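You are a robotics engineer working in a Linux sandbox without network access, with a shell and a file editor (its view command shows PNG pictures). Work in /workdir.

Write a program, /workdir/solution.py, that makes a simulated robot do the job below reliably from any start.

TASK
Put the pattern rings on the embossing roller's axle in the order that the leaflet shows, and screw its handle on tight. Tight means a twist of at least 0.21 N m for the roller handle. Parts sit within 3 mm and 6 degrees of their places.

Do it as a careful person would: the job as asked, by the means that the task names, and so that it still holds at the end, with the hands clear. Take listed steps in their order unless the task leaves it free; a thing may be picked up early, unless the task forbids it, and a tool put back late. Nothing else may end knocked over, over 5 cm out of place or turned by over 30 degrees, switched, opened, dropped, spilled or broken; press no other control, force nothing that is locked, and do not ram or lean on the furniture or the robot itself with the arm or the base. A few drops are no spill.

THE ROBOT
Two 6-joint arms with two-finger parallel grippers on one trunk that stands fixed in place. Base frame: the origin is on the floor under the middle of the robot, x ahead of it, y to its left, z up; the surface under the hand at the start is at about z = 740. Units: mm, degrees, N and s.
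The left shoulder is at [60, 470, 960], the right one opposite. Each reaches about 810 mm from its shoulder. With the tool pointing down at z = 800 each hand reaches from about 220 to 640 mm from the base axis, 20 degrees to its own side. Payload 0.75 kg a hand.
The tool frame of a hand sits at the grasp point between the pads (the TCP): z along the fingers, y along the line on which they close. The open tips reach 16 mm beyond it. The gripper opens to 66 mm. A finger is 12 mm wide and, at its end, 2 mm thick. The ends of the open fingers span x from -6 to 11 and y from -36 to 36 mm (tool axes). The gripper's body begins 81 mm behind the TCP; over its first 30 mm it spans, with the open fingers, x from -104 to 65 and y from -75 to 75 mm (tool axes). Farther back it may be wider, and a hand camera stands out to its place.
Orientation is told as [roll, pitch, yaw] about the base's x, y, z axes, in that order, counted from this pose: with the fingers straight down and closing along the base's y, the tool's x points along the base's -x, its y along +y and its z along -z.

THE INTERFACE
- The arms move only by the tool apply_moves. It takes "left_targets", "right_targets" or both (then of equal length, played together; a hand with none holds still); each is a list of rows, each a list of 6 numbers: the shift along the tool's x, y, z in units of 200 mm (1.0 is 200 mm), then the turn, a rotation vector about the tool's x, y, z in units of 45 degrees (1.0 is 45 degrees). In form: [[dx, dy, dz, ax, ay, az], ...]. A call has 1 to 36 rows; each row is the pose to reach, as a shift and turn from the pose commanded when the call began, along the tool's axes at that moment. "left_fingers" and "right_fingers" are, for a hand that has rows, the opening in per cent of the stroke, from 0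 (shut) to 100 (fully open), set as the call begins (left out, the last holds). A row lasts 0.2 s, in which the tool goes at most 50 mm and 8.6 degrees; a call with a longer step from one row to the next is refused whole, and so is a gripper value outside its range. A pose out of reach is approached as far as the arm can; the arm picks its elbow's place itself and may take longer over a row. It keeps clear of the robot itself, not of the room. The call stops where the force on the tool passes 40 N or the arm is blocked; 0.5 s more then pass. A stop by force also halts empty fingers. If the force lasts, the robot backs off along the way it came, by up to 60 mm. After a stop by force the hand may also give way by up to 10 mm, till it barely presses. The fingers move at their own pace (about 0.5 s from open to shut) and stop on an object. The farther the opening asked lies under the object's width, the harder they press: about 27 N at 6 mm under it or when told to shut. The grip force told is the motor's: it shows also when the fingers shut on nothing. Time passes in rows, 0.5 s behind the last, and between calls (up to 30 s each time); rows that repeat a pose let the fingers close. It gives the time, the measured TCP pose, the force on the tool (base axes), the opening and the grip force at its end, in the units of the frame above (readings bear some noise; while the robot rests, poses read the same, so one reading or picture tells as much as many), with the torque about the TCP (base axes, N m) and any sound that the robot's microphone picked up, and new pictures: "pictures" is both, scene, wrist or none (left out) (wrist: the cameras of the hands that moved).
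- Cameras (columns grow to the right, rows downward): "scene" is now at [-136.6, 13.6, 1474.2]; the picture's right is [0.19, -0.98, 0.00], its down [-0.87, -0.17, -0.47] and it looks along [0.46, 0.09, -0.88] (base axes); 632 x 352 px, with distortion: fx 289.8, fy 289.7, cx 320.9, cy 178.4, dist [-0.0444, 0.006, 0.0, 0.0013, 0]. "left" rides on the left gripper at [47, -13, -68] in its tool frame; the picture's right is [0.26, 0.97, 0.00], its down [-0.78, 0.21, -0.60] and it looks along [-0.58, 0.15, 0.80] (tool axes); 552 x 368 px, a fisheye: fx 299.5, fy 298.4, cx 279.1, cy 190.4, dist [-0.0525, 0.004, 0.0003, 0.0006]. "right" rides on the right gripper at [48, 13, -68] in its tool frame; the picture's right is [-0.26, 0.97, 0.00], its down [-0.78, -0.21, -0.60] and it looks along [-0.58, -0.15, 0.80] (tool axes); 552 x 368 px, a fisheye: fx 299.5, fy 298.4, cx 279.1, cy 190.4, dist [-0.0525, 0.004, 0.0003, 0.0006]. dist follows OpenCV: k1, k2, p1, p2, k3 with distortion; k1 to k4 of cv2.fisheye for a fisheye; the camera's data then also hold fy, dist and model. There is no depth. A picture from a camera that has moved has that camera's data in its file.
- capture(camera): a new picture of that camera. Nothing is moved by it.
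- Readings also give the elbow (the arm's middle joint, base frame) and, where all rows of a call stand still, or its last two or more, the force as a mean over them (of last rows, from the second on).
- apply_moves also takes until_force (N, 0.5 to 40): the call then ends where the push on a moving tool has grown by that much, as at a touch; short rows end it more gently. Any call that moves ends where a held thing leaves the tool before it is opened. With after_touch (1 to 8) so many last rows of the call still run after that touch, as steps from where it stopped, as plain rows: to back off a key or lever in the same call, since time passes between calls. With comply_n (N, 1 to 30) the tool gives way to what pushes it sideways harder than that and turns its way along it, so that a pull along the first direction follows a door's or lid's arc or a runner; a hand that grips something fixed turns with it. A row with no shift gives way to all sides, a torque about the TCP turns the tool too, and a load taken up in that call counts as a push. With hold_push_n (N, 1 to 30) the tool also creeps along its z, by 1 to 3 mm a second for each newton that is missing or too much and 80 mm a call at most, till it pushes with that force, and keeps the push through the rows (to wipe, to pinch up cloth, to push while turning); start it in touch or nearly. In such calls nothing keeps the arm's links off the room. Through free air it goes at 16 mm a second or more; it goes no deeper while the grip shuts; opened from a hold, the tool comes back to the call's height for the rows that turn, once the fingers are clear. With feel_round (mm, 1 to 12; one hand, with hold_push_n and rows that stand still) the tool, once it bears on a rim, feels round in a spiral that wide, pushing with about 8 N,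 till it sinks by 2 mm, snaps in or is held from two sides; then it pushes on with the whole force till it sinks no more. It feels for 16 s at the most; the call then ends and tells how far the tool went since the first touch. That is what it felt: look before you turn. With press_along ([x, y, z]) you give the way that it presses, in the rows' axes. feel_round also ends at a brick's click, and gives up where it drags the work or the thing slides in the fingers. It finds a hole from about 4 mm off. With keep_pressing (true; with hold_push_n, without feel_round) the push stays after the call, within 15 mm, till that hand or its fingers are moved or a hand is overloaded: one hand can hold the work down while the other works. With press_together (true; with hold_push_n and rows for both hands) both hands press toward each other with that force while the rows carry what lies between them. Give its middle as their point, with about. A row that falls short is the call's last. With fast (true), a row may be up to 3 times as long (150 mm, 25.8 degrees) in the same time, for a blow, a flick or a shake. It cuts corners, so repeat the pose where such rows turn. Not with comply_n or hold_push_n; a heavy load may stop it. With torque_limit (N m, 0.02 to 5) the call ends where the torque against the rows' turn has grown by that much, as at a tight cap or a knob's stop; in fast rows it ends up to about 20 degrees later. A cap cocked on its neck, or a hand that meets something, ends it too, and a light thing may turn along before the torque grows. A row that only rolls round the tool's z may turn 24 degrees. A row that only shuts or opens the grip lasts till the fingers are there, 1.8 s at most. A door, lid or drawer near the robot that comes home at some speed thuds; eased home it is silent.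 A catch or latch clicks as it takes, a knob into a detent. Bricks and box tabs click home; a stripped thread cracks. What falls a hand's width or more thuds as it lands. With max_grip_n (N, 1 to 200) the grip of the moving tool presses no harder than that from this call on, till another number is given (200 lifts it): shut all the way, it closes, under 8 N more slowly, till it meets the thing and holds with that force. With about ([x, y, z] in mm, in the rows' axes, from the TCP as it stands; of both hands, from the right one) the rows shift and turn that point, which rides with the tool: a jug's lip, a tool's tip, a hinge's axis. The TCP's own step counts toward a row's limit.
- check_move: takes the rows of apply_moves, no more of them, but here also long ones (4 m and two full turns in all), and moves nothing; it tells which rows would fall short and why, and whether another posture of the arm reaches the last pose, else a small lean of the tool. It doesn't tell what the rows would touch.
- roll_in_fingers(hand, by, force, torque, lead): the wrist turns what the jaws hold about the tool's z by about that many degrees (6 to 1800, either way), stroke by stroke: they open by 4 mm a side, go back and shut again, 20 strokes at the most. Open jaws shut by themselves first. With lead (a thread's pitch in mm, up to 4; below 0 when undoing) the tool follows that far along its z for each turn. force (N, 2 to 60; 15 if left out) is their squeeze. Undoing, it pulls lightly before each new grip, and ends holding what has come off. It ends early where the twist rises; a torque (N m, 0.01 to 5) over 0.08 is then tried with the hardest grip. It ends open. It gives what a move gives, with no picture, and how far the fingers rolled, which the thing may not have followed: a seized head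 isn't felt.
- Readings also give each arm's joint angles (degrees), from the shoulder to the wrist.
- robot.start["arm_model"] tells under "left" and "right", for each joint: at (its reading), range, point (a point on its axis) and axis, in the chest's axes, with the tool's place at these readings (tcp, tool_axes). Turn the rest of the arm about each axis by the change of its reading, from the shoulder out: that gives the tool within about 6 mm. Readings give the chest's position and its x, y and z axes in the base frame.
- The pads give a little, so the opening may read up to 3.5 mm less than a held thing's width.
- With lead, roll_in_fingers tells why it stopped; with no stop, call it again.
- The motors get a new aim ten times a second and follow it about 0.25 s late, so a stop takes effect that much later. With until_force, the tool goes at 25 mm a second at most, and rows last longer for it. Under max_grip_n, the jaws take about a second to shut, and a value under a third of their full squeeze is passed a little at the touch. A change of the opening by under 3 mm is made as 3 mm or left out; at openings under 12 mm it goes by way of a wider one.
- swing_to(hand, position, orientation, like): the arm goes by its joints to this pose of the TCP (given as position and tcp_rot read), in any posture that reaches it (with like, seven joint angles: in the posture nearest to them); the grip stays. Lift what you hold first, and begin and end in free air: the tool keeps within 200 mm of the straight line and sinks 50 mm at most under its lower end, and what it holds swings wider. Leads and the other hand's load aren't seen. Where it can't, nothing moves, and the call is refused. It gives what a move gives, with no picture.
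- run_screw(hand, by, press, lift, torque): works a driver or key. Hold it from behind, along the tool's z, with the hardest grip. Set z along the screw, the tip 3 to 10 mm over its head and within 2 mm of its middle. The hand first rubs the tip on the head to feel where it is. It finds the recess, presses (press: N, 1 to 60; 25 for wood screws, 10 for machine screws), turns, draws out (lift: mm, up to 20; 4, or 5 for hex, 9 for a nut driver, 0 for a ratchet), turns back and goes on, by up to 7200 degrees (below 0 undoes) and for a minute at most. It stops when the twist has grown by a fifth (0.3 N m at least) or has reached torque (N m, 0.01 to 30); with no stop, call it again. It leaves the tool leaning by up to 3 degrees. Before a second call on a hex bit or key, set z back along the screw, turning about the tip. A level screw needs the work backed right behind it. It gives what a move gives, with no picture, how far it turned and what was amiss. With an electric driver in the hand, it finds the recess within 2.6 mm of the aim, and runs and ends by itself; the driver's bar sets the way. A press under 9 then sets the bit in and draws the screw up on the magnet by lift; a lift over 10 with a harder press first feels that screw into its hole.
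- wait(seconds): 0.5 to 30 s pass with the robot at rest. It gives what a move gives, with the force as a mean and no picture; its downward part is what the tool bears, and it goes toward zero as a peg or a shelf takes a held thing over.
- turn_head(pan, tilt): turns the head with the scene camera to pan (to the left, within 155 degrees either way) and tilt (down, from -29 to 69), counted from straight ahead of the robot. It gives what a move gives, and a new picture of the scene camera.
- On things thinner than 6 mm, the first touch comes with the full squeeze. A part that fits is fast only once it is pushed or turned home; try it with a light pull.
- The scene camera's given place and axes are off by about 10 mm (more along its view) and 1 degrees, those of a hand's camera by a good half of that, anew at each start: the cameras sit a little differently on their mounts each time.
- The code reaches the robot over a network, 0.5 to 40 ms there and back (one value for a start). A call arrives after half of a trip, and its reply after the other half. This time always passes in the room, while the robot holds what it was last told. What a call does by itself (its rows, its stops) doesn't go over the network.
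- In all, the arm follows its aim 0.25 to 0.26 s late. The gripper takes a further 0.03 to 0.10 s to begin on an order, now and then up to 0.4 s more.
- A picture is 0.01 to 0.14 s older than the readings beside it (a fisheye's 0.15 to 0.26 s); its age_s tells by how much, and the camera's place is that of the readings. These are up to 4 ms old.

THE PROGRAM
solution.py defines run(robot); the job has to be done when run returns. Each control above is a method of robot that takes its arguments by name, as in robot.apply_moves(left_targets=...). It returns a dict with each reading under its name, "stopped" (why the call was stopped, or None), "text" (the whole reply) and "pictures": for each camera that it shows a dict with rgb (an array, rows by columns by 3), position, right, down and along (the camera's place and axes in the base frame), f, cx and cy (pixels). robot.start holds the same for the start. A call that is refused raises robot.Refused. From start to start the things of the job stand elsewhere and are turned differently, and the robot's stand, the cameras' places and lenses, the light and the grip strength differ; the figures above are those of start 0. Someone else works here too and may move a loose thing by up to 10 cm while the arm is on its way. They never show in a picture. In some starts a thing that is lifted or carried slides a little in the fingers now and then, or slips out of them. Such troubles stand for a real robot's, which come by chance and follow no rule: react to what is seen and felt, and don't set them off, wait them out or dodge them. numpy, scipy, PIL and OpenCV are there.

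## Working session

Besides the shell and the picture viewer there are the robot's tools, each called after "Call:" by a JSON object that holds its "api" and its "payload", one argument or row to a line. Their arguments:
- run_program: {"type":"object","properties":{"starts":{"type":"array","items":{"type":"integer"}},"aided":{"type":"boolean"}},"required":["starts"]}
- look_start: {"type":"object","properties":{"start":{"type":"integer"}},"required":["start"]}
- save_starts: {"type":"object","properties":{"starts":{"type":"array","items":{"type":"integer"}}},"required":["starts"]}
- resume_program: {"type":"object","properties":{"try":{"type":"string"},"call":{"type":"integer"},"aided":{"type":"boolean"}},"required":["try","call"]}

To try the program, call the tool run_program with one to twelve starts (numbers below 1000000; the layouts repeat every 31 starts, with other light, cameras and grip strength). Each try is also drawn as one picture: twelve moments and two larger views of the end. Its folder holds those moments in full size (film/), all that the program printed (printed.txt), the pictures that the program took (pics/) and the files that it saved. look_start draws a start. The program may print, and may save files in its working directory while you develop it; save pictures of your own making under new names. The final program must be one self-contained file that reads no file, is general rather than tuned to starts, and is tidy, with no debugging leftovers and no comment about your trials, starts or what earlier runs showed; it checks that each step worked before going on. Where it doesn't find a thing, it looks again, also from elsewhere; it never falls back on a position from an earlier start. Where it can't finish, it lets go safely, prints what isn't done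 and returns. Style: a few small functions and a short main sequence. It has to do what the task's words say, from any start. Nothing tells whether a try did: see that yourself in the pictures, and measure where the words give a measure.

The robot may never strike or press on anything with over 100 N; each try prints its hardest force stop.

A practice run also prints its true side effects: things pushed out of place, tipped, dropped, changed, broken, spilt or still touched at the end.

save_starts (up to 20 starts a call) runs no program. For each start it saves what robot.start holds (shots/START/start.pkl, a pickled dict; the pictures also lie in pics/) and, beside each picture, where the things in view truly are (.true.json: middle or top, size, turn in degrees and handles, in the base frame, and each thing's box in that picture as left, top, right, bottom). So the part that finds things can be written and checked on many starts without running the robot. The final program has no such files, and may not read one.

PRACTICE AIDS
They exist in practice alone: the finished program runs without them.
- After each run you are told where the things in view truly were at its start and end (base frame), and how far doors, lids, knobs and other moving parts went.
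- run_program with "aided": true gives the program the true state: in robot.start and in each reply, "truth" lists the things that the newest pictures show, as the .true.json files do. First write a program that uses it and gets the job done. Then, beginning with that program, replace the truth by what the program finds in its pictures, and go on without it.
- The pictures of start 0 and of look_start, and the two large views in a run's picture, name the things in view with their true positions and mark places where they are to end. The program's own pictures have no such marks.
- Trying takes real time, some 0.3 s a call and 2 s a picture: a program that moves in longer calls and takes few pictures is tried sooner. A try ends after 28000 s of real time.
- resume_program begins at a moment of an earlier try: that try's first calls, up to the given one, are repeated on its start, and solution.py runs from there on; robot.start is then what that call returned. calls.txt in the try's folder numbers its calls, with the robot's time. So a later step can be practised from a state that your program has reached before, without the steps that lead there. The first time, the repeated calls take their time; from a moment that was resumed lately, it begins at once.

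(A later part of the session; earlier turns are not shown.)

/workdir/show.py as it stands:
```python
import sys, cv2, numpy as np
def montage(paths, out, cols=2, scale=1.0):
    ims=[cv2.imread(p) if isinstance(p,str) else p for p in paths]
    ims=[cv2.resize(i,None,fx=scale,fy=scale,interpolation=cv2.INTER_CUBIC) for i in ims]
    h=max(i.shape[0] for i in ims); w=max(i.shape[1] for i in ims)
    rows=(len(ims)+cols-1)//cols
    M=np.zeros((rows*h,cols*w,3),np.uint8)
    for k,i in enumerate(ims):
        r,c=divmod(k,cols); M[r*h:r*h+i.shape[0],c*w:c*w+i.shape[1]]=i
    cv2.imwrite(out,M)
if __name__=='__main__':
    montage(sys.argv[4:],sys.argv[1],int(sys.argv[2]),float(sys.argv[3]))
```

Call:
{"api": "run_program", "payload": {
  "starts": [5,6,13,16,29,12],
  "aided": true
}}

```text
start 5: the program crashed; ended at 4 s after 3 calls; force stops 0; side effects: none; picture: runs/006_start5/film.png
truly, at the start (base frame, mm): guide ring middle [257.0, 31.0, 744.0], turned -13.0 degrees; spacer ring middle [352.0, -57.0, 745.0], turned 150.0 degrees; fluted ring middle [522.0, -59.0, 744.0], turned -45.0 degrees; ribbed ring middle [423.0, -52.0, 747.0], turned -174.0 degrees; beaded ring middle [500.0, 252.0, 745.0], turned 32.0 degrees; quilted ring middle [497.0, 129.0, 751.0], turned 171.0 degrees; beaded ring middle [310.0, -237.0, 745.0], turned 147.0 degrees; ribbed ring middle [407.0, 236.0, 747.0], turned 39.0 degrees; fluted ring middle [425.0, -180.0, 744.0], turned -75.0 degrees; spacer ring middle [593.0, 314.0, 745.0], turned 177.0 degrees; guide ring middle [276.0, 203.0, 744.0], turned -118.0 degrees; roller handle middle [450.0, -270.0, 754.0], turned -60.0 degrees; roller axle middle [440.0, 60.0, 845.0], turned -90.0 degrees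; pink macaron box inner wall middle [362.0, -338.0, 741.0], turned to 0.0 degrees (shut 90.0, open 0.0); pink macaron box wall top middle [362.0, -365.0, 741.0], turned to -0.0 degrees (shut 90.0, open 0.0); pink macaron box front wall middle [362.0, -392.0, 741.0], turned to -0.0 degrees (shut 90.0, open 0.0)
truly, at the end (base frame, mm): guide ring middle [257.0, 31.0, 744.0], turned -13.0 degrees; spacer ring middle [352.0, -57.0, 745.0], turned 150.0 degrees; fluted ring middle [522.0, -59.0, 744.0], turned -45.0 degrees; ribbed ring middle [423.0, -52.0, 747.0], turned -174.0 degrees; beaded ring middle [500.0, 252.0, 745.0], turned 32.0 degrees; quilted ring middle [497.0, 129.0, 751.0], turned 171.0 degrees; beaded ring middle [310.0, -237.0, 745.0], turned 147.0 degrees; ribbed ring middle [407.0, 236.0, 747.0], turned 39.0 degrees; fluted ring middle [425.0, -180.0, 744.0], turned -75.0 degrees; spacer ring middle [593.0, 314.0, 745.0], turned 177.0 degrees; guide ring middle [276.0, 203.0, 744.0], turned -118.0 degrees; roller handle middle [450.0, -270.0, 754.0], turned -60.0 degrees; heart topper middle [344.0, 535.0, 796.0], turned -90.0 degrees; sugar rose middle [292.0, 510.0, 781.0], turned -90.0 degrees; short pillar middle [396.0, 510.0, 796.0], turned -90.0 degrees; sugar rose middle [292.0, 560.0, 781.0], turned -90.0 degrees
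truly, parts that move: pink macaron box inner wall turns from 90 (shut) to 0 (open) degrees: 0 at the start, 0 to 0 on the way, 0 at the end; pink macaron box wall top turns from 90 (shut) to 0 (open) degrees: -0 at the start, -0 to -0 on the way, -0 at the end; pink macaron box front wall turns from 90 (shut) to 0 (open) degrees: -0 at the start, -0 to -0 on the way, -0 at the end; pink macaron box right front ear turns from 90 (shut) to 0 (open) degrees: -0 at the start, -0 to -0 on the way, -0 at the end
swing right [ 301.6 -398.3 1046. ] [-0.1  0.7 16.1] [ 0.    0.   16.26] [4.1 1.  1.2]
swing left [ 301.4  399.5 1045.8] [  0.    1.1 -16.3] [  0.     0.   -16.26] [ 5.1 -2.6  1.1]
Traceback (most recent call last):
  File "solution.py", line 46, in run
    ax=np.array([t for t in things if t['name']=='roller axle'][0]['centre']); top=np.r_[ax[:2],942]
                ~~~~~~~~~~~~~~~~~~~~~~~~~~~~~~~~~~~~~~~~~~~~~~~^^^
IndexError: list index out of range

start 6: the program crashed; ended at 4 s after 3 calls; force stops 0; side effects: none; picture: runs/006_start6/film.png
truly, at the start (base frame, mm): guide ring middle [540.0, -6.0, 744.0], turned 102.0 degrees; spacer ring middle [362.0, -27.0, 745.0], turned 48.0 degrees; fluted ring middle [369.0, 211.0, 744.0], turned -149.0 degrees; ribbed ring middle [484.0, -192.0, 747.0], turned -92.0 degrees; beaded ring middle [502.0, 180.0, 745.0], turned -138.0 degrees; quilted ring middle [460.0, 79.0, 751.0], turned 123.0 degrees; beaded ring middle [285.0, -216.0, 745.0], turned -99.0 degrees; ribbed ring middle [341.0, -109.0, 747.0], turned -130.0 degrees; fluted ring middle [518.0, -355.0, 744.0], turned 150.0 degrees; spacer ring middle [281.0, 161.0, 745.0], turned -58.0 degrees; guide ring middle [494.0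, -109.0, 744.0], turned 35.0 degrees; roller handle middle [386.0, -226.0, 754.0], turned 17.0 degrees; roller axle middle [440.0, -40.0, 845.0], turned -90.0 degrees; pink macaron box inner wall middle [362.0, -438.0, 741.0], turned to 0.0 degrees (shut 90.0, open 0.0); short pillar middle [396.0, 410.0, 796.0], turned -90.0 degrees; sugar rose middle [292.0, 410.0, 781.0], turned -90.0 degrees
truly, at the end (base frame, mm): guide ring middle [540.0, -6.0, 744.0], turned 102.0 degrees; spacer ring middle [362.0, -27.0, 745.0], turned 48.0 degrees; fluted ring middle [369.0, 211.0, 744.0], turned -149.0 degrees; ribbed ring middle [484.0, -192.0, 747.0], turned -92.0 degrees; beaded ring middle [502.0, 180.0, 745.0], turned -138.0 degrees; quilted ring middle [460.0, 79.0, 751.0], turned 123.0 degrees; beaded ring middle [285.0, -216.0, 745.0], turned -99.0 degrees; ribbed ring middle [341.0, -109.0, 747.0], turned -130.0 degrees; fluted ring middle [518.0, -355.0, 744.0], turned 150.0 degrees; spacer ring middle [281.0, 161.0, 745.0], turned -58.0 degrees; guide ring middle [494.0, -109.0, 744.0], turned 35.0 degrees; roller handle middle [386.0, -226.0, 754.0], turned 17.0 degrees; heart topper middle [344.0, 435.0, 796.0], turned -90.0 degrees; sugar rose middle [292.0, 410.0, 781.0], turned -90.0 degrees; sugar rose middle [292.0, 460.0, 781.0], turned -90.0 degrees; short pillar middle [396.0, 410.0, 796.0], turned -90.0 degrees
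truly, parts that move: pink macaron box inner wall turns from 90 (shut) to 0 (open) degrees: 0 at the start, 0 to 0 on the way, 0 at the end; pink macaron box wall top turns from 90 (shut) to 0 (open) degrees: -0 at the start, -0 to -0 on the way, -0 at the end; pink macaron box right front ear turns from 90 (shut) to 0 (open) degrees: -0 at the start, -0 to -0 on the way, -0 at the end
swing right [ 302.5 -399.5 1046.1] [-0.   0.9 16.1] [ 0.    0.   16.26] [4.8 1.1 2. ]
swing left [ 300.7  399.6 1046.7] [  0.1   0.9 -16.1] [  0.     0.   -16.26] [ 3.2 -1.2  2.9]
Traceback (most recent call last):
  File "solution.py", line 46, in run
    ax=np.array([t for t in things if t['name']=='roller axle'][0]['centre']); top=np.r_[ax[:2],942]
                ~~~~~~~~~~~~~~~~~~~~~~~~~~~~~~~~~~~~~~~~~~~~~~~^^^
IndexError: list index out of range

start 13: the program crashed; ended at 4 s after 3 calls; force stops 0; side effects: none; picture: runs/006_start13/film.png
truly, at the start (base frame, mm): guide ring middle [359.0, 26.0, 744.0], turned 40.0 degrees; spacer ring middle [587.0, 172.0, 745.0], turned -173.0 degrees; fluted ring middle [520.0, -91.0, 744.0], turned 59.0 degrees; ribbed ring middle [430.0, -136.0, 747.0], turned 73.0 degrees; beaded ring middle [612.0, 104.0, 745.0], turned -89.0 degrees; quilted ring middle [444.0, 48.0, 751.0], turned -3.0 degrees; beaded ring middle [537.0, -176.0, 745.0], turned 8.0 degrees; ribbed ring middle [443.0, 263.0, 747.0], turned 72.0 degrees; fluted ring middle [386.0, 124.0, 744.0], turned 63.0 degrees; spacer ring middle [351.0, 229.0, 745.0], turned 35.0 degrees; guide ring middle [610.0, 3.0, 744.0], turned 166.0 degrees; roller handle middle [477.0, 188.0, 754.0], turned 169.0 degrees; roller axle middle [540.0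, 60.0, 845.0], turned -90.0 degrees; pink macaron box inner wall middle [462.0, -338.0, 741.0], turned to 0.0 degrees (shut 90.0, open 0.0); sugar rose middle [392.0, 510.0, 781.0], turned -90.0 degrees; pink macaron box right front ear middle [366.0, -391.0, 741.0], turned to -0.0 degrees (shut 90.0, open 0.0)
truly, at the end (base frame, mm): guide ring middle [359.0, 26.0, 744.0], turned 40.0 degrees; spacer ring middle [587.0, 172.0, 745.0], turned -173.0 degrees; fluted ring middle [520.0, -91.0, 744.0], turned 59.0 degrees; ribbed ring middle [430.0, -136.0, 747.0], turned 73.0 degrees; beaded ring middle [612.0, 104.0, 745.0], turned -89.0 degrees; quilted ring middle [444.0, 48.0, 751.0], turned -3.0 degrees; beaded ring middle [537.0, -176.0, 745.0], turned 8.0 degrees; ribbed ring middle [443.0, 263.0, 747.0], turned 72.0 degrees; fluted ring middle [386.0, 124.0, 744.0], turned 63.0 degrees; spacer ring middle [351.0, 229.0, 745.0], turned 35.0 degrees; guide ring middle [610.0, 3.0, 744.0], turned 166.0 degrees; roller handle middle [477.0, 188.0, 754.0], turned 169.0 degrees; sugar rose middle [392.0, 510.0, 781.0], turned -90.0 degrees; heart topper middle [444.0, 535.0, 796.0], turned -90.0 degrees; pink macaron box right front ear middle [366.0, -391.0, 741.0], turned to -0.0 degrees (shut 90.0, open 0.0); sugar rose middle [392.0, 560.0, 781.0], turned -90.0 degrees
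truly, parts that move: pink macaron box inner wall turns from 90 (shut) to 0 (open) degrees: 0 at the start, 0 to 0 on the way, 0 at the end; pink macaron box right front ear turns from 90 (shut) to 0 (open) degrees: -0 at the start, -0 to -0 on the way, -0 at the end; pink macaron box right side turns from 90 (shut) to 0 (open) degrees: -0 at the start, -0 to -0 on the way, -0 at the end; pink macaron box front wall turns from 90 (shut) to 0 (open) degrees: -0 at the start, -0 to -0 on the way, -0 at the end
swing right [ 300.6 -399.  1046.4] [-0.1  1.2 16.1] [ 0.    0.   16.26] [4.8 1.7 2.3]
swing left [ 302.5  399.5 1046. ] [  0.    0.9 -16.1] [  0.     0.   -16.26] [ 5.4 -1.7  1.9]
Traceback (most recent call last):
  File "solution.py", line 46, in run
    ax=np.array([t for t in things if t['name']=='roller axle'][0]['centre']); top=np.r_[ax[:2],942]
                ~~~~~~~~~~~~~~~~~~~~~~~~~~~~~~~~~~~~~~~~~~~~~~~^^^
IndexError: list index out of range

start 16: the program crashed; ended at 5 s after 3 calls; force stops 0; side effects: none; picture: runs/006_start16/film.png
truly, at the start (base frame, mm): guide ring middle [390.0, 153.0, 744.0], turned 45.0 degrees; spacer ring middle [610.0, -303.0, 745.0], turned 101.0 degrees; fluted ring middle [537.0, -184.0, 744.0], turned 104.0 degrees; ribbed ring middle [295.0, -256.0, 747.0], turned 141.0 degrees; beaded ring middle [533.0, 159.0, 745.0], turned 179.0 degrees; quilted ring middle [499.0, 44.0, 751.0], turned -178.0 degrees; beaded ring middle [403.0, -269.0, 745.0], turned -161.0 degrees; ribbed ring middle [546.0, -105.0, 747.0], turned 160.0 degrees; fluted ring middle [413.0, -167.0, 744.0], turned -55.0 degrees; spacer ring middle [344.0, 46.0, 745.0], turned -36.0 degrees; guide ring middle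 [502.0, -291.0, 744.0], turned 47.0 degrees; roller handle middle [382.0, -23.0, 754.0], turned -38.0 degrees; roller axle middle [490.0, -40.0, 845.0], turned -90.0 degrees; sugar rose middle [342.0, 410.0, 781.0], turned -90.0 degrees; short pillar middle [446.0, 410.0, 796.0], turned -90.0 degrees; leaflet middle [741.0, -30.0, 873.0], turned -91.0 degrees
truly, at the end (base frame, mm): guide ring middle [390.0, 153.0, 744.0], turned 45.0 degrees; spacer ring middle [610.0, -303.0, 745.0], turned 101.0 degrees; fluted ring middle [537.0, -184.0, 744.0], turned 104.0 degrees; ribbed ring middle [295.0, -256.0, 747.0], turned 141.0 degrees; beaded ring middle [533.0, 159.0, 745.0], turned 179.0 degrees; quilted ring middle [499.0, 44.0, 751.0], turned -178.0 degrees; beaded ring middle [403.0, -269.0, 745.0], turned -161.0 degrees; ribbed ring middle [546.0, -105.0, 747.0], turned 160.0 degrees; fluted ring middle [413.0, -167.0, 744.0], turned -55.0 degrees; spacer ring middle [344.0, 46.0, 745.0], turned -36.0 degrees; guide ring middle [502.0, -291.0, 744.0], turned 47.0 degrees; roller handle middle [382.0, -23.0, 754.0], turned -38.0 degrees; heart topper middle [394.0, 435.0, 796.0], turned -90.0 degrees; sugar rose middle [342.0, 410.0, 781.0], turned -90.0 degrees; sugar rose middle [342.0, 460.0, 781.0], turned -90.0 degrees; sugar rose middle [342.0, 510.0, 781.0], turned -90.0 degrees
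truly, parts that move: pink macaron box right front ear turns from 90 (shut) to 0 (open) degrees: -0 at the start, -0 to -0 on the way, -0 at the end; pink macaron box inner wall turns from 90 (shut) to 0 (open) degrees: 0 at the start, 0 to 0 on the way, 0 at the end; pink macaron box wall top turns from 90 (shut) to 0 (open) degrees: -0 at the start, -0 to -0 on the way, -0 at the end
swing right [ 300.9 -399.7 1046.5] [ 0.   1.2 16.1] [ 0.    0.   16.26] [4.6 0.8 3.1]
swing left [ 300.1  399.4 1047. ] [  0.1   1.  -16.2] [  0.     0.   -16.26] [ 5.2 -2.1  2.7]
Traceback (most recent call last):
  File "solution.py", line 46, in run
    ax=np.array([t for t in things if t['name']=='roller axle'][0]['centre']); top=np.r_[ax[:2],942]
                ~~~~~~~~~~~~~~~~~~~~~~~~~~~~~~~~~~~~~~~~~~~~~~~^^^
IndexError: list index out of range

start 29: the program crashed; ended at 4 s after 3 calls; force stops 0; side effects: none; picture: runs/006_start29/film.png
truly, at the start (base frame, mm): guide ring middle [398.0, 182.0, 744.0], turned -7.0 degrees; spacer ring middle [448.0, -132.0, 745.0], turned 110.0 degrees; fluted ring middle [309.0, 154.0, 744.0], turned -129.0 degrees; ribbed ring middle [364.0, -67.0, 747.0], turned 63.0 degrees; beaded ring middle [294.0, 22.0, 745.0], turned -133.0 degrees; quilted ring middle [520.0, 148.0, 751.0], turned 107.0 degrees; beaded ring middle [292.0, -287.0, 745.0], turned 35.0 degrees; ribbed ring middle [536.0, 227.0, 747.0], turned -122.0 degrees; fluted ring middle [376.0, -318.0, 744.0], turned -91.0 degrees; spacer ring middle [444.0, 81.0, 745.0], turned -26.0 degrees; guide ring middle [342.0, -179.0, 744.0], turned 115.0 degrees; roller handle middle [524.0, -307.0, 754.0], turned 19.0 degrees; roller axle middle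 [440.0, -40.0, 845.0], turned -90.0 degrees; pink macaron box inner wall middle [362.0, -438.0, 741.0], turned to 0.0 degrees (shut 90.0, open 0.0); pink macaron box wall top middle [362.0, -465.0, 741.0], turned to -0.0 degrees (shut 90.0, open 0.0); leaflet middle [696.0, -47.0, 873.0], turned -90.0 degrees
truly, at the end (base frame, mm): guide ring middle [398.0, 182.0, 744.0], turned -7.0 degrees; spacer ring middle [448.0, -132.0, 745.0], turned 110.0 degrees; fluted ring middle [309.0, 154.0, 744.0], turned -129.0 degrees; ribbed ring middle [364.0, -67.0, 747.0], turned 63.0 degrees; beaded ring middle [294.0, 22.0, 745.0], turned -133.0 degrees; quilted ring middle [520.0, 148.0, 751.0], turned 107.0 degrees; beaded ring middle [292.0, -287.0, 745.0], turned 35.0 degrees; ribbed ring middle [536.0, 227.0, 747.0], turned -122.0 degrees; fluted ring middle [376.0, -318.0, 744.0], turned -91.0 degrees; spacer ring middle [444.0, 81.0, 745.0], turned -26.0 degrees; guide ring middle [342.0, -179.0, 744.0], turned 115.0 degrees; roller handle middle [524.0, -307.0, 754.0], turned 19.0 degrees; heart topper middle [344.0, 435.0, 796.0], turned -90.0 degrees; sugar rose middle [292.0, 410.0, 781.0], turned -90.0 degrees; sugar rose middle [292.0, 460.0, 781.0], turned -90.0 degrees; short pillar middle [396.0, 410.0, 796.0], turned -90.0 degrees
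truly, parts that move: pink macaron box inner wall turns from 90 (shut) to 0 (open) degrees: 0 at the start, 0 to 0 on the way, 0 at the end; pink macaron box wall top turns from 90 (shut) to 0 (open) degrees: -0 at the start, -0 to -0 on the way, -0 at the end; pink macaron box right front ear turns from 90 (shut) to 0 (open) degrees: -0 at the start, -0 to -0 on the way, -0 at the end
swing right [ 302.  -398.1 1046.1] [-0.1  0.6 16.3] [ 0.    0.   16.26] [4.8 2.3 2.7]
swing left [ 301.2  399.1 1046.1] [  0.1   1.  -16. ] [  0.     0.   -16.26] [ 4.6 -2.2  2.5]
Traceback (most recent call last):
  File "solution.py", line 46, in run
    ax=np.array([t for t in things if t['name']=='roller axle'][0]['centre']); top=np.r_[ax[:2],942]
                ~~~~~~~~~~~~~~~~~~~~~~~~~~~~~~~~~~~~~~~~~~~~~~~^^^
IndexError: list index out of range

start 12: the program crashed; ended at 4 s after 3 calls; force stops 0; side effects: none; picture: runs/006_start12/film.png
truly, at the start (base frame, mm): guide ring middle [466.0, 242.0, 744.0], turned -179.0 degrees; spacer ring middle [379.0, -75.0, 745.0], turned -3.0 degrees; fluted ring middle [482.0, 133.0, 744.0], turned 118.0 degrees; ribbed ring middle [531.0, -195.0, 747.0], turned -90.0 degrees; beaded ring middle [582.0, 115.0, 745.0], turned -123.0 degrees; quilted ring middle [316.0, 192.0, 751.0], turned -154.0 degrees; beaded ring middle [354.0, -271.0, 745.0], turned 24.0 degrees; ribbed ring middle [339.0, 48.0, 747.0], turned 132.0 degrees; fluted ring middle [514.0, -97.0, 744.0], turned -114.0 degrees; spacer ring middle [405.0, 173.0, 745.0], turned -99.0 degrees; guide ring middle [553.0, 16.0, 744.0], turned 172.0 degrees; roller handle middle [649.0, -219.0, 754.0], turned -170.0 degrees; roller axle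 middle [490.0, 10.0, 845.0], turned -90.0 degrees; sugar rose middle [342.0, 460.0, 781.0], turned -90.0 degrees; pink macaron box inner wall middle [412.0, -388.0, 741.0], turned to 0.0 degrees (shut 90.0, open 0.0); short pillar middle [446.0, 460.0, 796.0], turned -90.0 degrees
truly, at the end (base frame, mm): guide ring middle [466.0, 242.0, 744.0], turned -179.0 degrees; spacer ring middle [379.0, -75.0, 745.0], turned -3.0 degrees; fluted ring middle [482.0, 133.0, 744.0], turned 118.0 degrees; ribbed ring middle [531.0, -195.0, 747.0], turned -90.0 degrees; beaded ring middle [582.0, 115.0, 745.0], turned -123.0 degrees; quilted ring middle [316.0, 192.0, 751.0], turned -154.0 degrees; beaded ring middle [354.0, -271.0, 745.0], turned 24.0 degrees; ribbed ring middle [339.0, 48.0, 747.0], turned 132.0 degrees; fluted ring middle [514.0, -97.0, 744.0], turned -114.0 degrees; spacer ring middle [405.0, 173.0, 745.0], turned -99.0 degrees; guide ring middle [553.0, 16.0, 744.0], turned 172.0 degrees; roller handle middle [649.0, -219.0, 754.0], turned -170.0 degrees; sugar rose middle [342.0, 460.0, 781.0], turned -90.0 degrees; heart topper middle [394.0, 485.0, 796.0], turned -90.0 degrees; sugar rose middle [342.0, 510.0, 781.0], turned -90.0 degrees; short pillar middle [446.0, 460.0, 796.0], turned -90.0 degrees
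truly, parts that move: pink macaron box inner wall turns from 90 (shut) to 0 (open) degrees: 0 at the start, 0 to 0 on the way, 0 at the end; pink macaron box right front ear turns from 90 (shut) to 0 (open) degrees: -0 at the start, -0 to -0 on the way, -0 at the end; pink macaron box wall top turns from 90 (shut) to 0 (open) degrees: -0 at the start, -0 to -0 on the way, -0 at the end
swing right [ 300.8 -399.5 1046.7] [ 0.  1. 16.] [ 0.    0.   16.26] [4.3 1.4 2.4]
swing left [ 302.  399. 1046.] [  0.    0.7 -16.3] [  0.     0.   -16.26] [ 5.4 -1.3  1.9]
Traceback (most recent call last):
  File "solution.py", line 46, in run
    ax=np.array([t for t in things if t['name']=='roller axle'][0]['centre']); top=np.r_[ax[:2],942]
                ~~~~~~~~~~~~~~~~~~~~~~~~~~~~~~~~~~~~~~~~~~~~~~~^^^
IndexError: list index out of range
```

```bash
cd /workdir; sed -i "/^    things=r\['truth'\]/d" e3.py; sed -i "s/^        print(s.side,'cmd'.*$/        if r['stopped']: print(s.side,'cmd',s.cp,rpy(R),'got',s.p,rpy(s.R),'f',s.f,'w',s.w,'q',s.q,r['stopped'])/" lib0.py; sed -i "/print('swing'/d" e3.py; cat lib0.py e3.py > solution.py
```

```text
(no output)
```

Call:
{"api": "run_program", "payload": {
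  "starts": [5,6,13,16,12],
  "aided": true
}}

```text
start 5: the program ran to its end; ended at 58 s after 47 calls; force stops 0; side effects: none; picture: runs/007_start5/film.png
truly, at the start (base frame, mm): guide ring middle [257.0, 31.0, 744.0], turned -13.0 degrees; spacer ring middle [352.0, -57.0, 745.0], turned 150.0 degrees; fluted ring middle [522.0, -59.0, 744.0], turned -45.0 degrees; ribbed ring middle [423.0, -52.0, 747.0], turned -174.0 degrees; beaded ring middle [500.0, 252.0, 745.0], turned 32.0 degrees; quilted ring middle [497.0, 129.0, 751.0], turned 171.0 degrees; beaded ring middle [310.0, -237.0, 745.0], turned 147.0 degrees; ribbed ring middle [407.0, 236.0, 747.0], turned 39.0 degrees; fluted ring middle [425.0, -180.0, 744.0], turned -75.0 degrees; spacer ring middle [593.0, 314.0, 745.0], turned 177.0 degrees; guide ring middle [276.0, 203.0, 744.0], turned -118.0 degrees; roller handle middle [450.0, -270.0, 754.0], turned -60.0 degrees; roller axle middle [440.0, 60.0, 845.0], turned -90.0 degrees; pink macaron box inner wall middle [362.0, -338.0, 741.0], turned to 0.0 degrees (shut 90.0, open 0.0); pink macaron box wall top middle [362.0, -365.0, 741.0], turned to -0.0 degrees (shut 90.0, open 0.0); pink macaron box front wall middle [362.0, -392.0, 741.0], turned to -0.0 degrees (shut 90.0, open 0.0)
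truly, at the end (base frame, mm): guide ring middle [257.0, 31.0, 744.0], turned -13.0 degrees; spacer ring middle [352.0, -57.0, 745.0], turned 150.0 degrees; fluted ring middle [522.0, -59.0, 744.0], turned -45.0 degrees; ribbed ring middle [423.0, -52.0, 747.0], turned -174.0 degrees; beaded ring middle [500.0, 252.0, 745.0], turned 32.0 degrees; quilted ring middle [497.0, 129.0, 751.0], turned 171.0 degrees; beaded ring middle [310.0, -237.0, 745.0], turned 147.0 degrees; ribbed ring middle [407.0, 236.0, 747.0], turned 39.0 degrees; fluted ring middle [425.0, -180.0, 744.0], turned -75.0 degrees; spacer ring middle [593.0, 314.0, 745.0], turned 177.0 degrees; guide ring middle [276.0, 203.0, 744.0], turned -118.0 degrees; roller handle middle [450.0, -270.0, 754.0], turned -60.0 degrees; heart topper middle [344.0, 535.0, 796.0], turned -90.0 degrees; sugar rose middle [292.0, 510.0, 781.0], turned -90.0 degrees; short pillar middle [396.0, 510.0, 796.0], turned -90.0 degrees; sugar rose middle [292.0, 560.0, 781.0], turned -90.0 degrees
truly, parts that move: pink macaron box inner wall turns from 90 (shut) to 0 (open) degrees: 0 at the start, 0 to 0 on the way, 0 at the end; pink macaron box wall top turns from 90 (shut) to 0 (open) degrees: -0 at the start, -0 to -0 on the way, -0 at the end; pink macaron box front wall turns from 90 (shut) to 0 (open) degrees: -0 at the start, -0 to -0 on the way, -0 at the end; pink macaron box right front ear turns from 90 (shut) to 0 (open) degrees: -0 at the start, -0 to -0 on the way, -0 at the end

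start 6: the program ran to its end; ended at 57 s after 47 calls; force stops 0; side effects: none; picture: runs/007_start6/film.png
truly, at the start (base frame, mm): guide ring middle [540.0, -6.0, 744.0], turned 102.0 degrees; spacer ring middle [362.0, -27.0, 745.0], turned 48.0 degrees; fluted ring middle [369.0, 211.0, 744.0], turned -149.0 degrees; ribbed ring middle [484.0, -192.0, 747.0], turned -92.0 degrees; beaded ring middle [502.0, 180.0, 745.0], turned -138.0 degrees; quilted ring middle [460.0, 79.0, 751.0], turned 123.0 degrees; beaded ring middle [285.0, -216.0, 745.0], turned -99.0 degrees; ribbed ring middle [341.0, -109.0, 747.0], turned -130.0 degrees; fluted ring middle [518.0, -355.0, 744.0], turned 150.0 degrees; spacer ring middle [281.0, 161.0, 745.0], turned -58.0 degrees; guide ring middle [494.0, -109.0, 744.0], turned 35.0 degrees; roller handle middle [386.0, -226.0, 754.0], turned 17.0 degrees; roller axle middle [440.0, -40.0, 845.0], turned -90.0 degrees; pink macaron box inner wall middle [362.0, -438.0, 741.0], turned to 0.0 degrees (shut 90.0, open 0.0); short pillar middle [396.0, 410.0, 796.0], turned -90.0 degrees; sugar rose middle [292.0, 410.0, 781.0], turned -90.0 degrees
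truly, at the end (base frame, mm): guide ring middle [540.0, -6.0, 744.0], turned 102.0 degrees; spacer ring middle [362.0, -27.0, 745.0], turned 48.0 degrees; fluted ring middle [369.0, 211.0, 744.0], turned -149.0 degrees; ribbed ring middle [484.0, -192.0, 747.0], turned -92.0 degrees; beaded ring middle [502.0, 180.0, 745.0], turned -138.0 degrees; quilted ring middle [460.0, 79.0, 751.0], turned 123.0 degrees; beaded ring middle [285.0, -216.0, 745.0], turned -99.0 degrees; ribbed ring middle [341.0, -109.0, 747.0], turned -130.0 degrees; fluted ring middle [518.0, -355.0, 744.0], turned 150.0 degrees; spacer ring middle [281.0, 161.0, 745.0], turned -58.0 degrees; guide ring middle [494.0, -109.0, 744.0], turned 35.0 degrees; roller handle middle [386.0, -226.0, 754.0], turned 17.0 degrees; heart topper middle [344.0, 435.0, 796.0], turned -90.0 degrees; sugar rose middle [292.0, 410.0, 781.0], turned -90.0 degrees; sugar rose middle [292.0, 460.0, 781.0], turned -90.0 degrees; short pillar middle [396.0, 410.0, 796.0], turned -90.0 degrees
truly, parts that move: pink macaron box inner wall turns from 90 (shut) to 0 (open) degrees: 0 at the start, 0 to 0 on the way, 0 at the end; pink macaron box wall top turns from 90 (shut) to 0 (open) degrees: -0 at the start, -0 to -0 on the way, -0 at the end; pink macaron box right front ear turns from 90 (shut) to 0 (open) degrees: -0 at the start, -0 to -0 on the way, -0 at the end; pink macaron box left front ear turns from 90 (shut) to 0 (open) degrees: -0 at the start, -0 to -0 on the way, -0 at the end

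start 13: the program ran to its end; ended at 47 s after 38 calls; force stops 1, the hardest at 44 N; side effects: none; picture: runs/007_start13/film.png
truly, at the start (base frame, mm): guide ring middle [359.0, 26.0, 744.0], turned 40.0 degrees; spacer ring middle [587.0, 172.0, 745.0], turned -173.0 degrees; fluted ring middle [520.0, -91.0, 744.0], turned 59.0 degrees; ribbed ring middle [430.0, -136.0, 747.0], turned 73.0 degrees; beaded ring middle [612.0, 104.0, 745.0], turned -89.0 degrees; quilted ring middle [444.0, 48.0, 751.0], turned -3.0 degrees; beaded ring middle [537.0, -176.0, 745.0], turned 8.0 degrees; ribbed ring middle [443.0, 263.0, 747.0], turned 72.0 degrees; fluted ring middle [386.0, 124.0, 744.0], turned 63.0 degrees; spacer ring middle [351.0, 229.0, 745.0], turned 35.0 degrees; guide ring middle [610.0, 3.0, 744.0], turned 166.0 degrees; roller handle middle [477.0, 188.0, 754.0], turned 169.0 degrees; roller axle middle [540.0, 60.0, 845.0], turned -90.0 degrees; pink macaron box inner wall middle [462.0, -338.0, 741.0], turned to 0.0 degrees (shut 90.0, open 0.0); sugar rose middle [392.0, 510.0, 781.0], turned -90.0 degrees; pink macaron box right front ear middle [366.0, -391.0, 741.0], turned to -0.0 degrees (shut 90.0, open 0.0)
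truly, at the end (base frame, mm): guide ring middle [359.0, 26.0, 744.0], turned 40.0 degrees; spacer ring middle [587.0, 172.0, 745.0], turned -173.0 degrees; fluted ring middle [520.0, -91.0, 744.0], turned 59.0 degrees; ribbed ring middle [430.0, -136.0, 747.0], turned 73.0 degrees; beaded ring middle [612.0, 104.0, 745.0], turned -89.0 degrees; quilted ring middle [444.0, 48.0, 751.0], turned -3.0 degrees; beaded ring middle [537.0, -176.0, 745.0], turned 8.0 degrees; ribbed ring middle [443.0, 263.0, 747.0], turned 72.0 degrees; fluted ring middle [386.0, 124.0, 744.0], turned 63.0 degrees; spacer ring middle [351.0, 229.0, 745.0], turned 35.0 degrees; guide ring middle [610.0, 3.0, 744.0], turned 166.0 degrees; roller handle middle [477.0, 188.0, 754.0], turned 169.0 degrees; pink macaron box right front ear middle [366.0, -391.0, 741.0], turned to -0.0 degrees (shut 90.0, open 0.0); pink macaron box right side middle [366.0, -493.0, 741.0], turned to -0.0 degrees (shut 90.0, open 0.0); sugar rose middle [392.0, 510.0, 781.0], turned -90.0 degrees; heart topper middle [444.0, 535.0, 796.0], turned -90.0 degrees
truly, parts that move: pink macaron box inner wall turns from 90 (shut) to 0 (open) degrees: 0 at the start, 0 to 0 on the way, 0 at the end; pink macaron box right front ear turns from 90 (shut) to 0 (open) degrees: -0 at the start, -0 to -0 on the way, -0 at the end; pink macaron box right side turns from 90 (shut) to 0 (open) degrees: -0 at the start, -0 to -0 on the way, -0 at the end; pink macaron box front wall turns from 90 (shut) to 0 (open) degrees: -0 at the start, -0 to -0 on the way, -0 at the end; pink macaron box wall top turns from 90 (shut) to 0 (open) degrees: -0 at the start, -0 to -0 on the way, -0 at the end; pink macaron box left front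 ear turns from 90 (shut) to 0 (open) degrees: -0 at the start, -0 to -0 on the way, -0 at the end
left cmd [612. 104. 790.] [  0.   -30.   -33.55] got [624.7  89.6 871.5] [ -3.1 -36.5 -30.2] f [-0.7  1.8  4.7] w 66.1 q [33.7 50.9  0.  52.8  1.6 39.7  1.5] stopped in row 2 (left hand): the force on the tool passed its limit at 44 N (the readings are from after the stop); the commanded pose is now the measured one

start 16: the program ran to its end; ended at 56 s after 47 calls; force stops 0; side effects: none; picture: runs/007_start16/film.png
truly, at the start (base frame, mm): guide ring middle [390.0, 153.0, 744.0], turned 45.0 degrees; spacer ring middle [610.0, -303.0, 745.0], turned 101.0 degrees; fluted ring middle [537.0, -184.0, 744.0], turned 104.0 degrees; ribbed ring middle [295.0, -256.0, 747.0], turned 141.0 degrees; beaded ring middle [533.0, 159.0, 745.0], turned 179.0 degrees; quilted ring middle [499.0, 44.0, 751.0], turned -178.0 degrees; beaded ring middle [403.0, -269.0, 745.0], turned -161.0 degrees; ribbed ring middle [546.0, -105.0, 747.0], turned 160.0 degrees; fluted ring middle [413.0, -167.0, 744.0], turned -55.0 degrees; spacer ring middle [344.0, 46.0, 745.0], turned -36.0 degrees; guide ring middle [502.0, -291.0, 744.0], turned 47.0 degrees; roller handle middle [382.0, -23.0, 754.0], turned -38.0 degrees; roller axle middle [490.0, -40.0, 845.0], turned -90.0 degrees; sugar rose middle [342.0, 410.0, 781.0], turned -90.0 degrees; short pillar middle [446.0, 410.0, 796.0], turned -90.0 degrees; leaflet middle [741.0, -30.0, 873.0], turned -91.0 degrees
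truly, at the end (base frame, mm): guide ring middle [390.0, 153.0, 744.0], turned 45.0 degrees; spacer ring middle [610.0, -303.0, 745.0], turned 101.0 degrees; fluted ring middle [537.0, -184.0, 744.0], turned 104.0 degrees; ribbed ring middle [295.0, -256.0, 747.0], turned 141.0 degrees; beaded ring middle [533.0, 159.0, 745.0], turned 179.0 degrees; quilted ring middle [499.0, 44.0, 751.0], turned -178.0 degrees; beaded ring middle [350.0, -297.0, 745.0], turned -165.0 degrees; ribbed ring middle [546.0, -105.0, 747.0], turned 160.0 degrees; fluted ring middle [413.0, -167.0, 744.0], turned -55.0 degrees; spacer ring middle [344.0, 46.0, 745.0], turned -36.0 degrees; guide ring middle [502.0, -291.0, 744.0], turned 47.0 degrees; roller handle middle [382.0, -23.0, 754.0], turned -38.0 degrees; heart topper middle [394.0, 435.0, 796.0], turned -90.0 degrees; sugar rose middle [342.0, 410.0, 781.0], turned -90.0 degrees; sugar rose middle [342.0, 460.0, 781.0], turned -90.0 degrees; sugar rose middle [342.0, 510.0, 781.0], turned -90.0 degrees
truly, parts that move: pink macaron box right front ear turns from 90 (shut) to 0 (open) degrees: -0 at the start, -0 to -0 on the way, -0 at the end; pink macaron box inner wall turns from 90 (shut) to 0 (open) degrees: 0 at the start, 0 to 0 on the way, 0 at the end; pink macaron box wall top turns from 90 (shut) to 0 (open) degrees: -0 at the start, -0 to -0 on the way, -0 at the end; pink macaron box left front ear turns from 90 (shut) to 0 (open) degrees: -0 at the start, -0 to -0 on the way, -0 at the end; pink macaron box front wall turns from 90 (shut) to 0 (open) degrees: -0 at the start, -0 to -0 on the way, -0 at the end

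start 12: the program ran to its end; ended at 56 s after 47 calls; force stops 0; side effects: none; picture: runs/007_start12/film.png
truly, at the start (base frame, mm): guide ring middle [466.0, 242.0, 744.0], turned -179.0 degrees; spacer ring middle [379.0, -75.0, 745.0], turned -3.0 degrees; fluted ring middle [482.0, 133.0, 744.0], turned 118.0 degrees; ribbed ring middle [531.0, -195.0, 747.0], turned -90.0 degrees; beaded ring middle [582.0, 115.0, 745.0], turned -123.0 degrees; quilted ring middle [316.0, 192.0, 751.0], turned -154.0 degrees; beaded ring middle [354.0, -271.0, 745.0], turned 24.0 degrees; ribbed ring middle [339.0, 48.0, 747.0], turned 132.0 degrees; fluted ring middle [514.0, -97.0, 744.0], turned -114.0 degrees; spacer ring middle [405.0, 173.0, 745.0], turned -99.0 degrees; guide ring middle [553.0, 16.0, 744.0], turned 172.0 degrees; roller handle middle [649.0, -219.0, 754.0], turned -170.0 degrees; roller axle middle [490.0, 10.0, 845.0], turned -90.0 degrees; sugar rose middle [342.0, 460.0, 781.0], turned -90.0 degrees; pink macaron box inner wall middle [412.0, -388.0, 741.0], turned to 0.0 degrees (shut 90.0, open 0.0); short pillar middle [446.0, 460.0, 796.0], turned -90.0 degrees
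truly, at the end (base frame, mm): guide ring middle [466.0, 242.0, 744.0], turned -179.0 degrees; spacer ring middle [379.0, -75.0, 745.0], turned -3.0 degrees; fluted ring middle [482.0, 133.0, 744.0], turned 118.0 degrees; ribbed ring middle [531.0, -195.0, 747.0], turned -90.0 degrees; beaded ring middle [582.0, 115.0, 745.0], turned -123.0 degrees; quilted ring middle [316.0, 192.0, 751.0], turned -154.0 degrees; beaded ring middle [354.0, -271.0, 745.0], turned 24.0 degrees; ribbed ring middle [339.0, 48.0, 747.0], turned 132.0 degrees; fluted ring middle [514.0, -97.0, 744.0], turned -114.0 degrees; spacer ring middle [405.0, 173.0, 745.0], turned -99.0 degrees; guide ring middle [553.0, 16.0, 744.0], turned 172.0 degrees; roller handle middle [649.0, -219.0, 754.0], turned -170.0 degrees; sugar rose middle [342.0, 460.0, 781.0], turned -90.0 degrees; heart topper middle [394.0, 485.0, 796.0], turned -90.0 degrees; sugar rose middle [342.0, 510.0, 781.0], turned -90.0 degrees; short pillar middle [446.0, 460.0, 796.0], turned -90.0 degrees
truly, parts that move: pink macaron box inner wall turns from 90 (shut) to 0 (open) degrees: 0 at the start, 0 to 0 on the way, 0 at the end; pink macaron box right front ear turns from 90 (shut) to 0 (open) degrees: -0 at the start, -0 to -0 on the way, -0 at the end; pink macaron box wall top turns from 90 (shut) to 0 (open) degrees: -0 at the start, -0 to -0 on the way, -0 at the end; pink macaron box left front ear turns from 90 (shut) to 0 (open) degrees: -0 at the start, -0 to -0 on the way, -0 at the end; pink macaron box front wall turns from 90 (shut) to 0 (open) degrees: -0 at the start, -0 to -0 on the way, -0 at the end
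```

```bash
cd /workdir; cat > lg.py <<'EOF'
import pickle,numpy as np,cv2
from show import montage
def load(run): return pickle.load(open(f'/workdir/runs/{run}/log.pkl','rb'))
def wrist(L):
    for i,r in enumerate(L):
        for c,p in (r.get('pictures') or {}).items():
            if c!='scene': yield i,r,c,p
def bgr(p): return p['rgb'][...,::-1].copy()
EOF
python3 - <<'EOF'
from lg import *
ims=[]
for run in ['007_start13','007_start16']:
    L=load(run)
    for i,r,c,p in list(wrist(L))[2:]:
        im=cv2.rotate(bgr(p),cv2.ROTATE_180); cv2.putText(im,f'{run[-7:]} {i} {c}',(5,20),0,.6,(0,0,255),2); ims.append(im)
print(len(ims))
montage(ims,'v/a.png',6,.58)
EOF
```

```text
39
```

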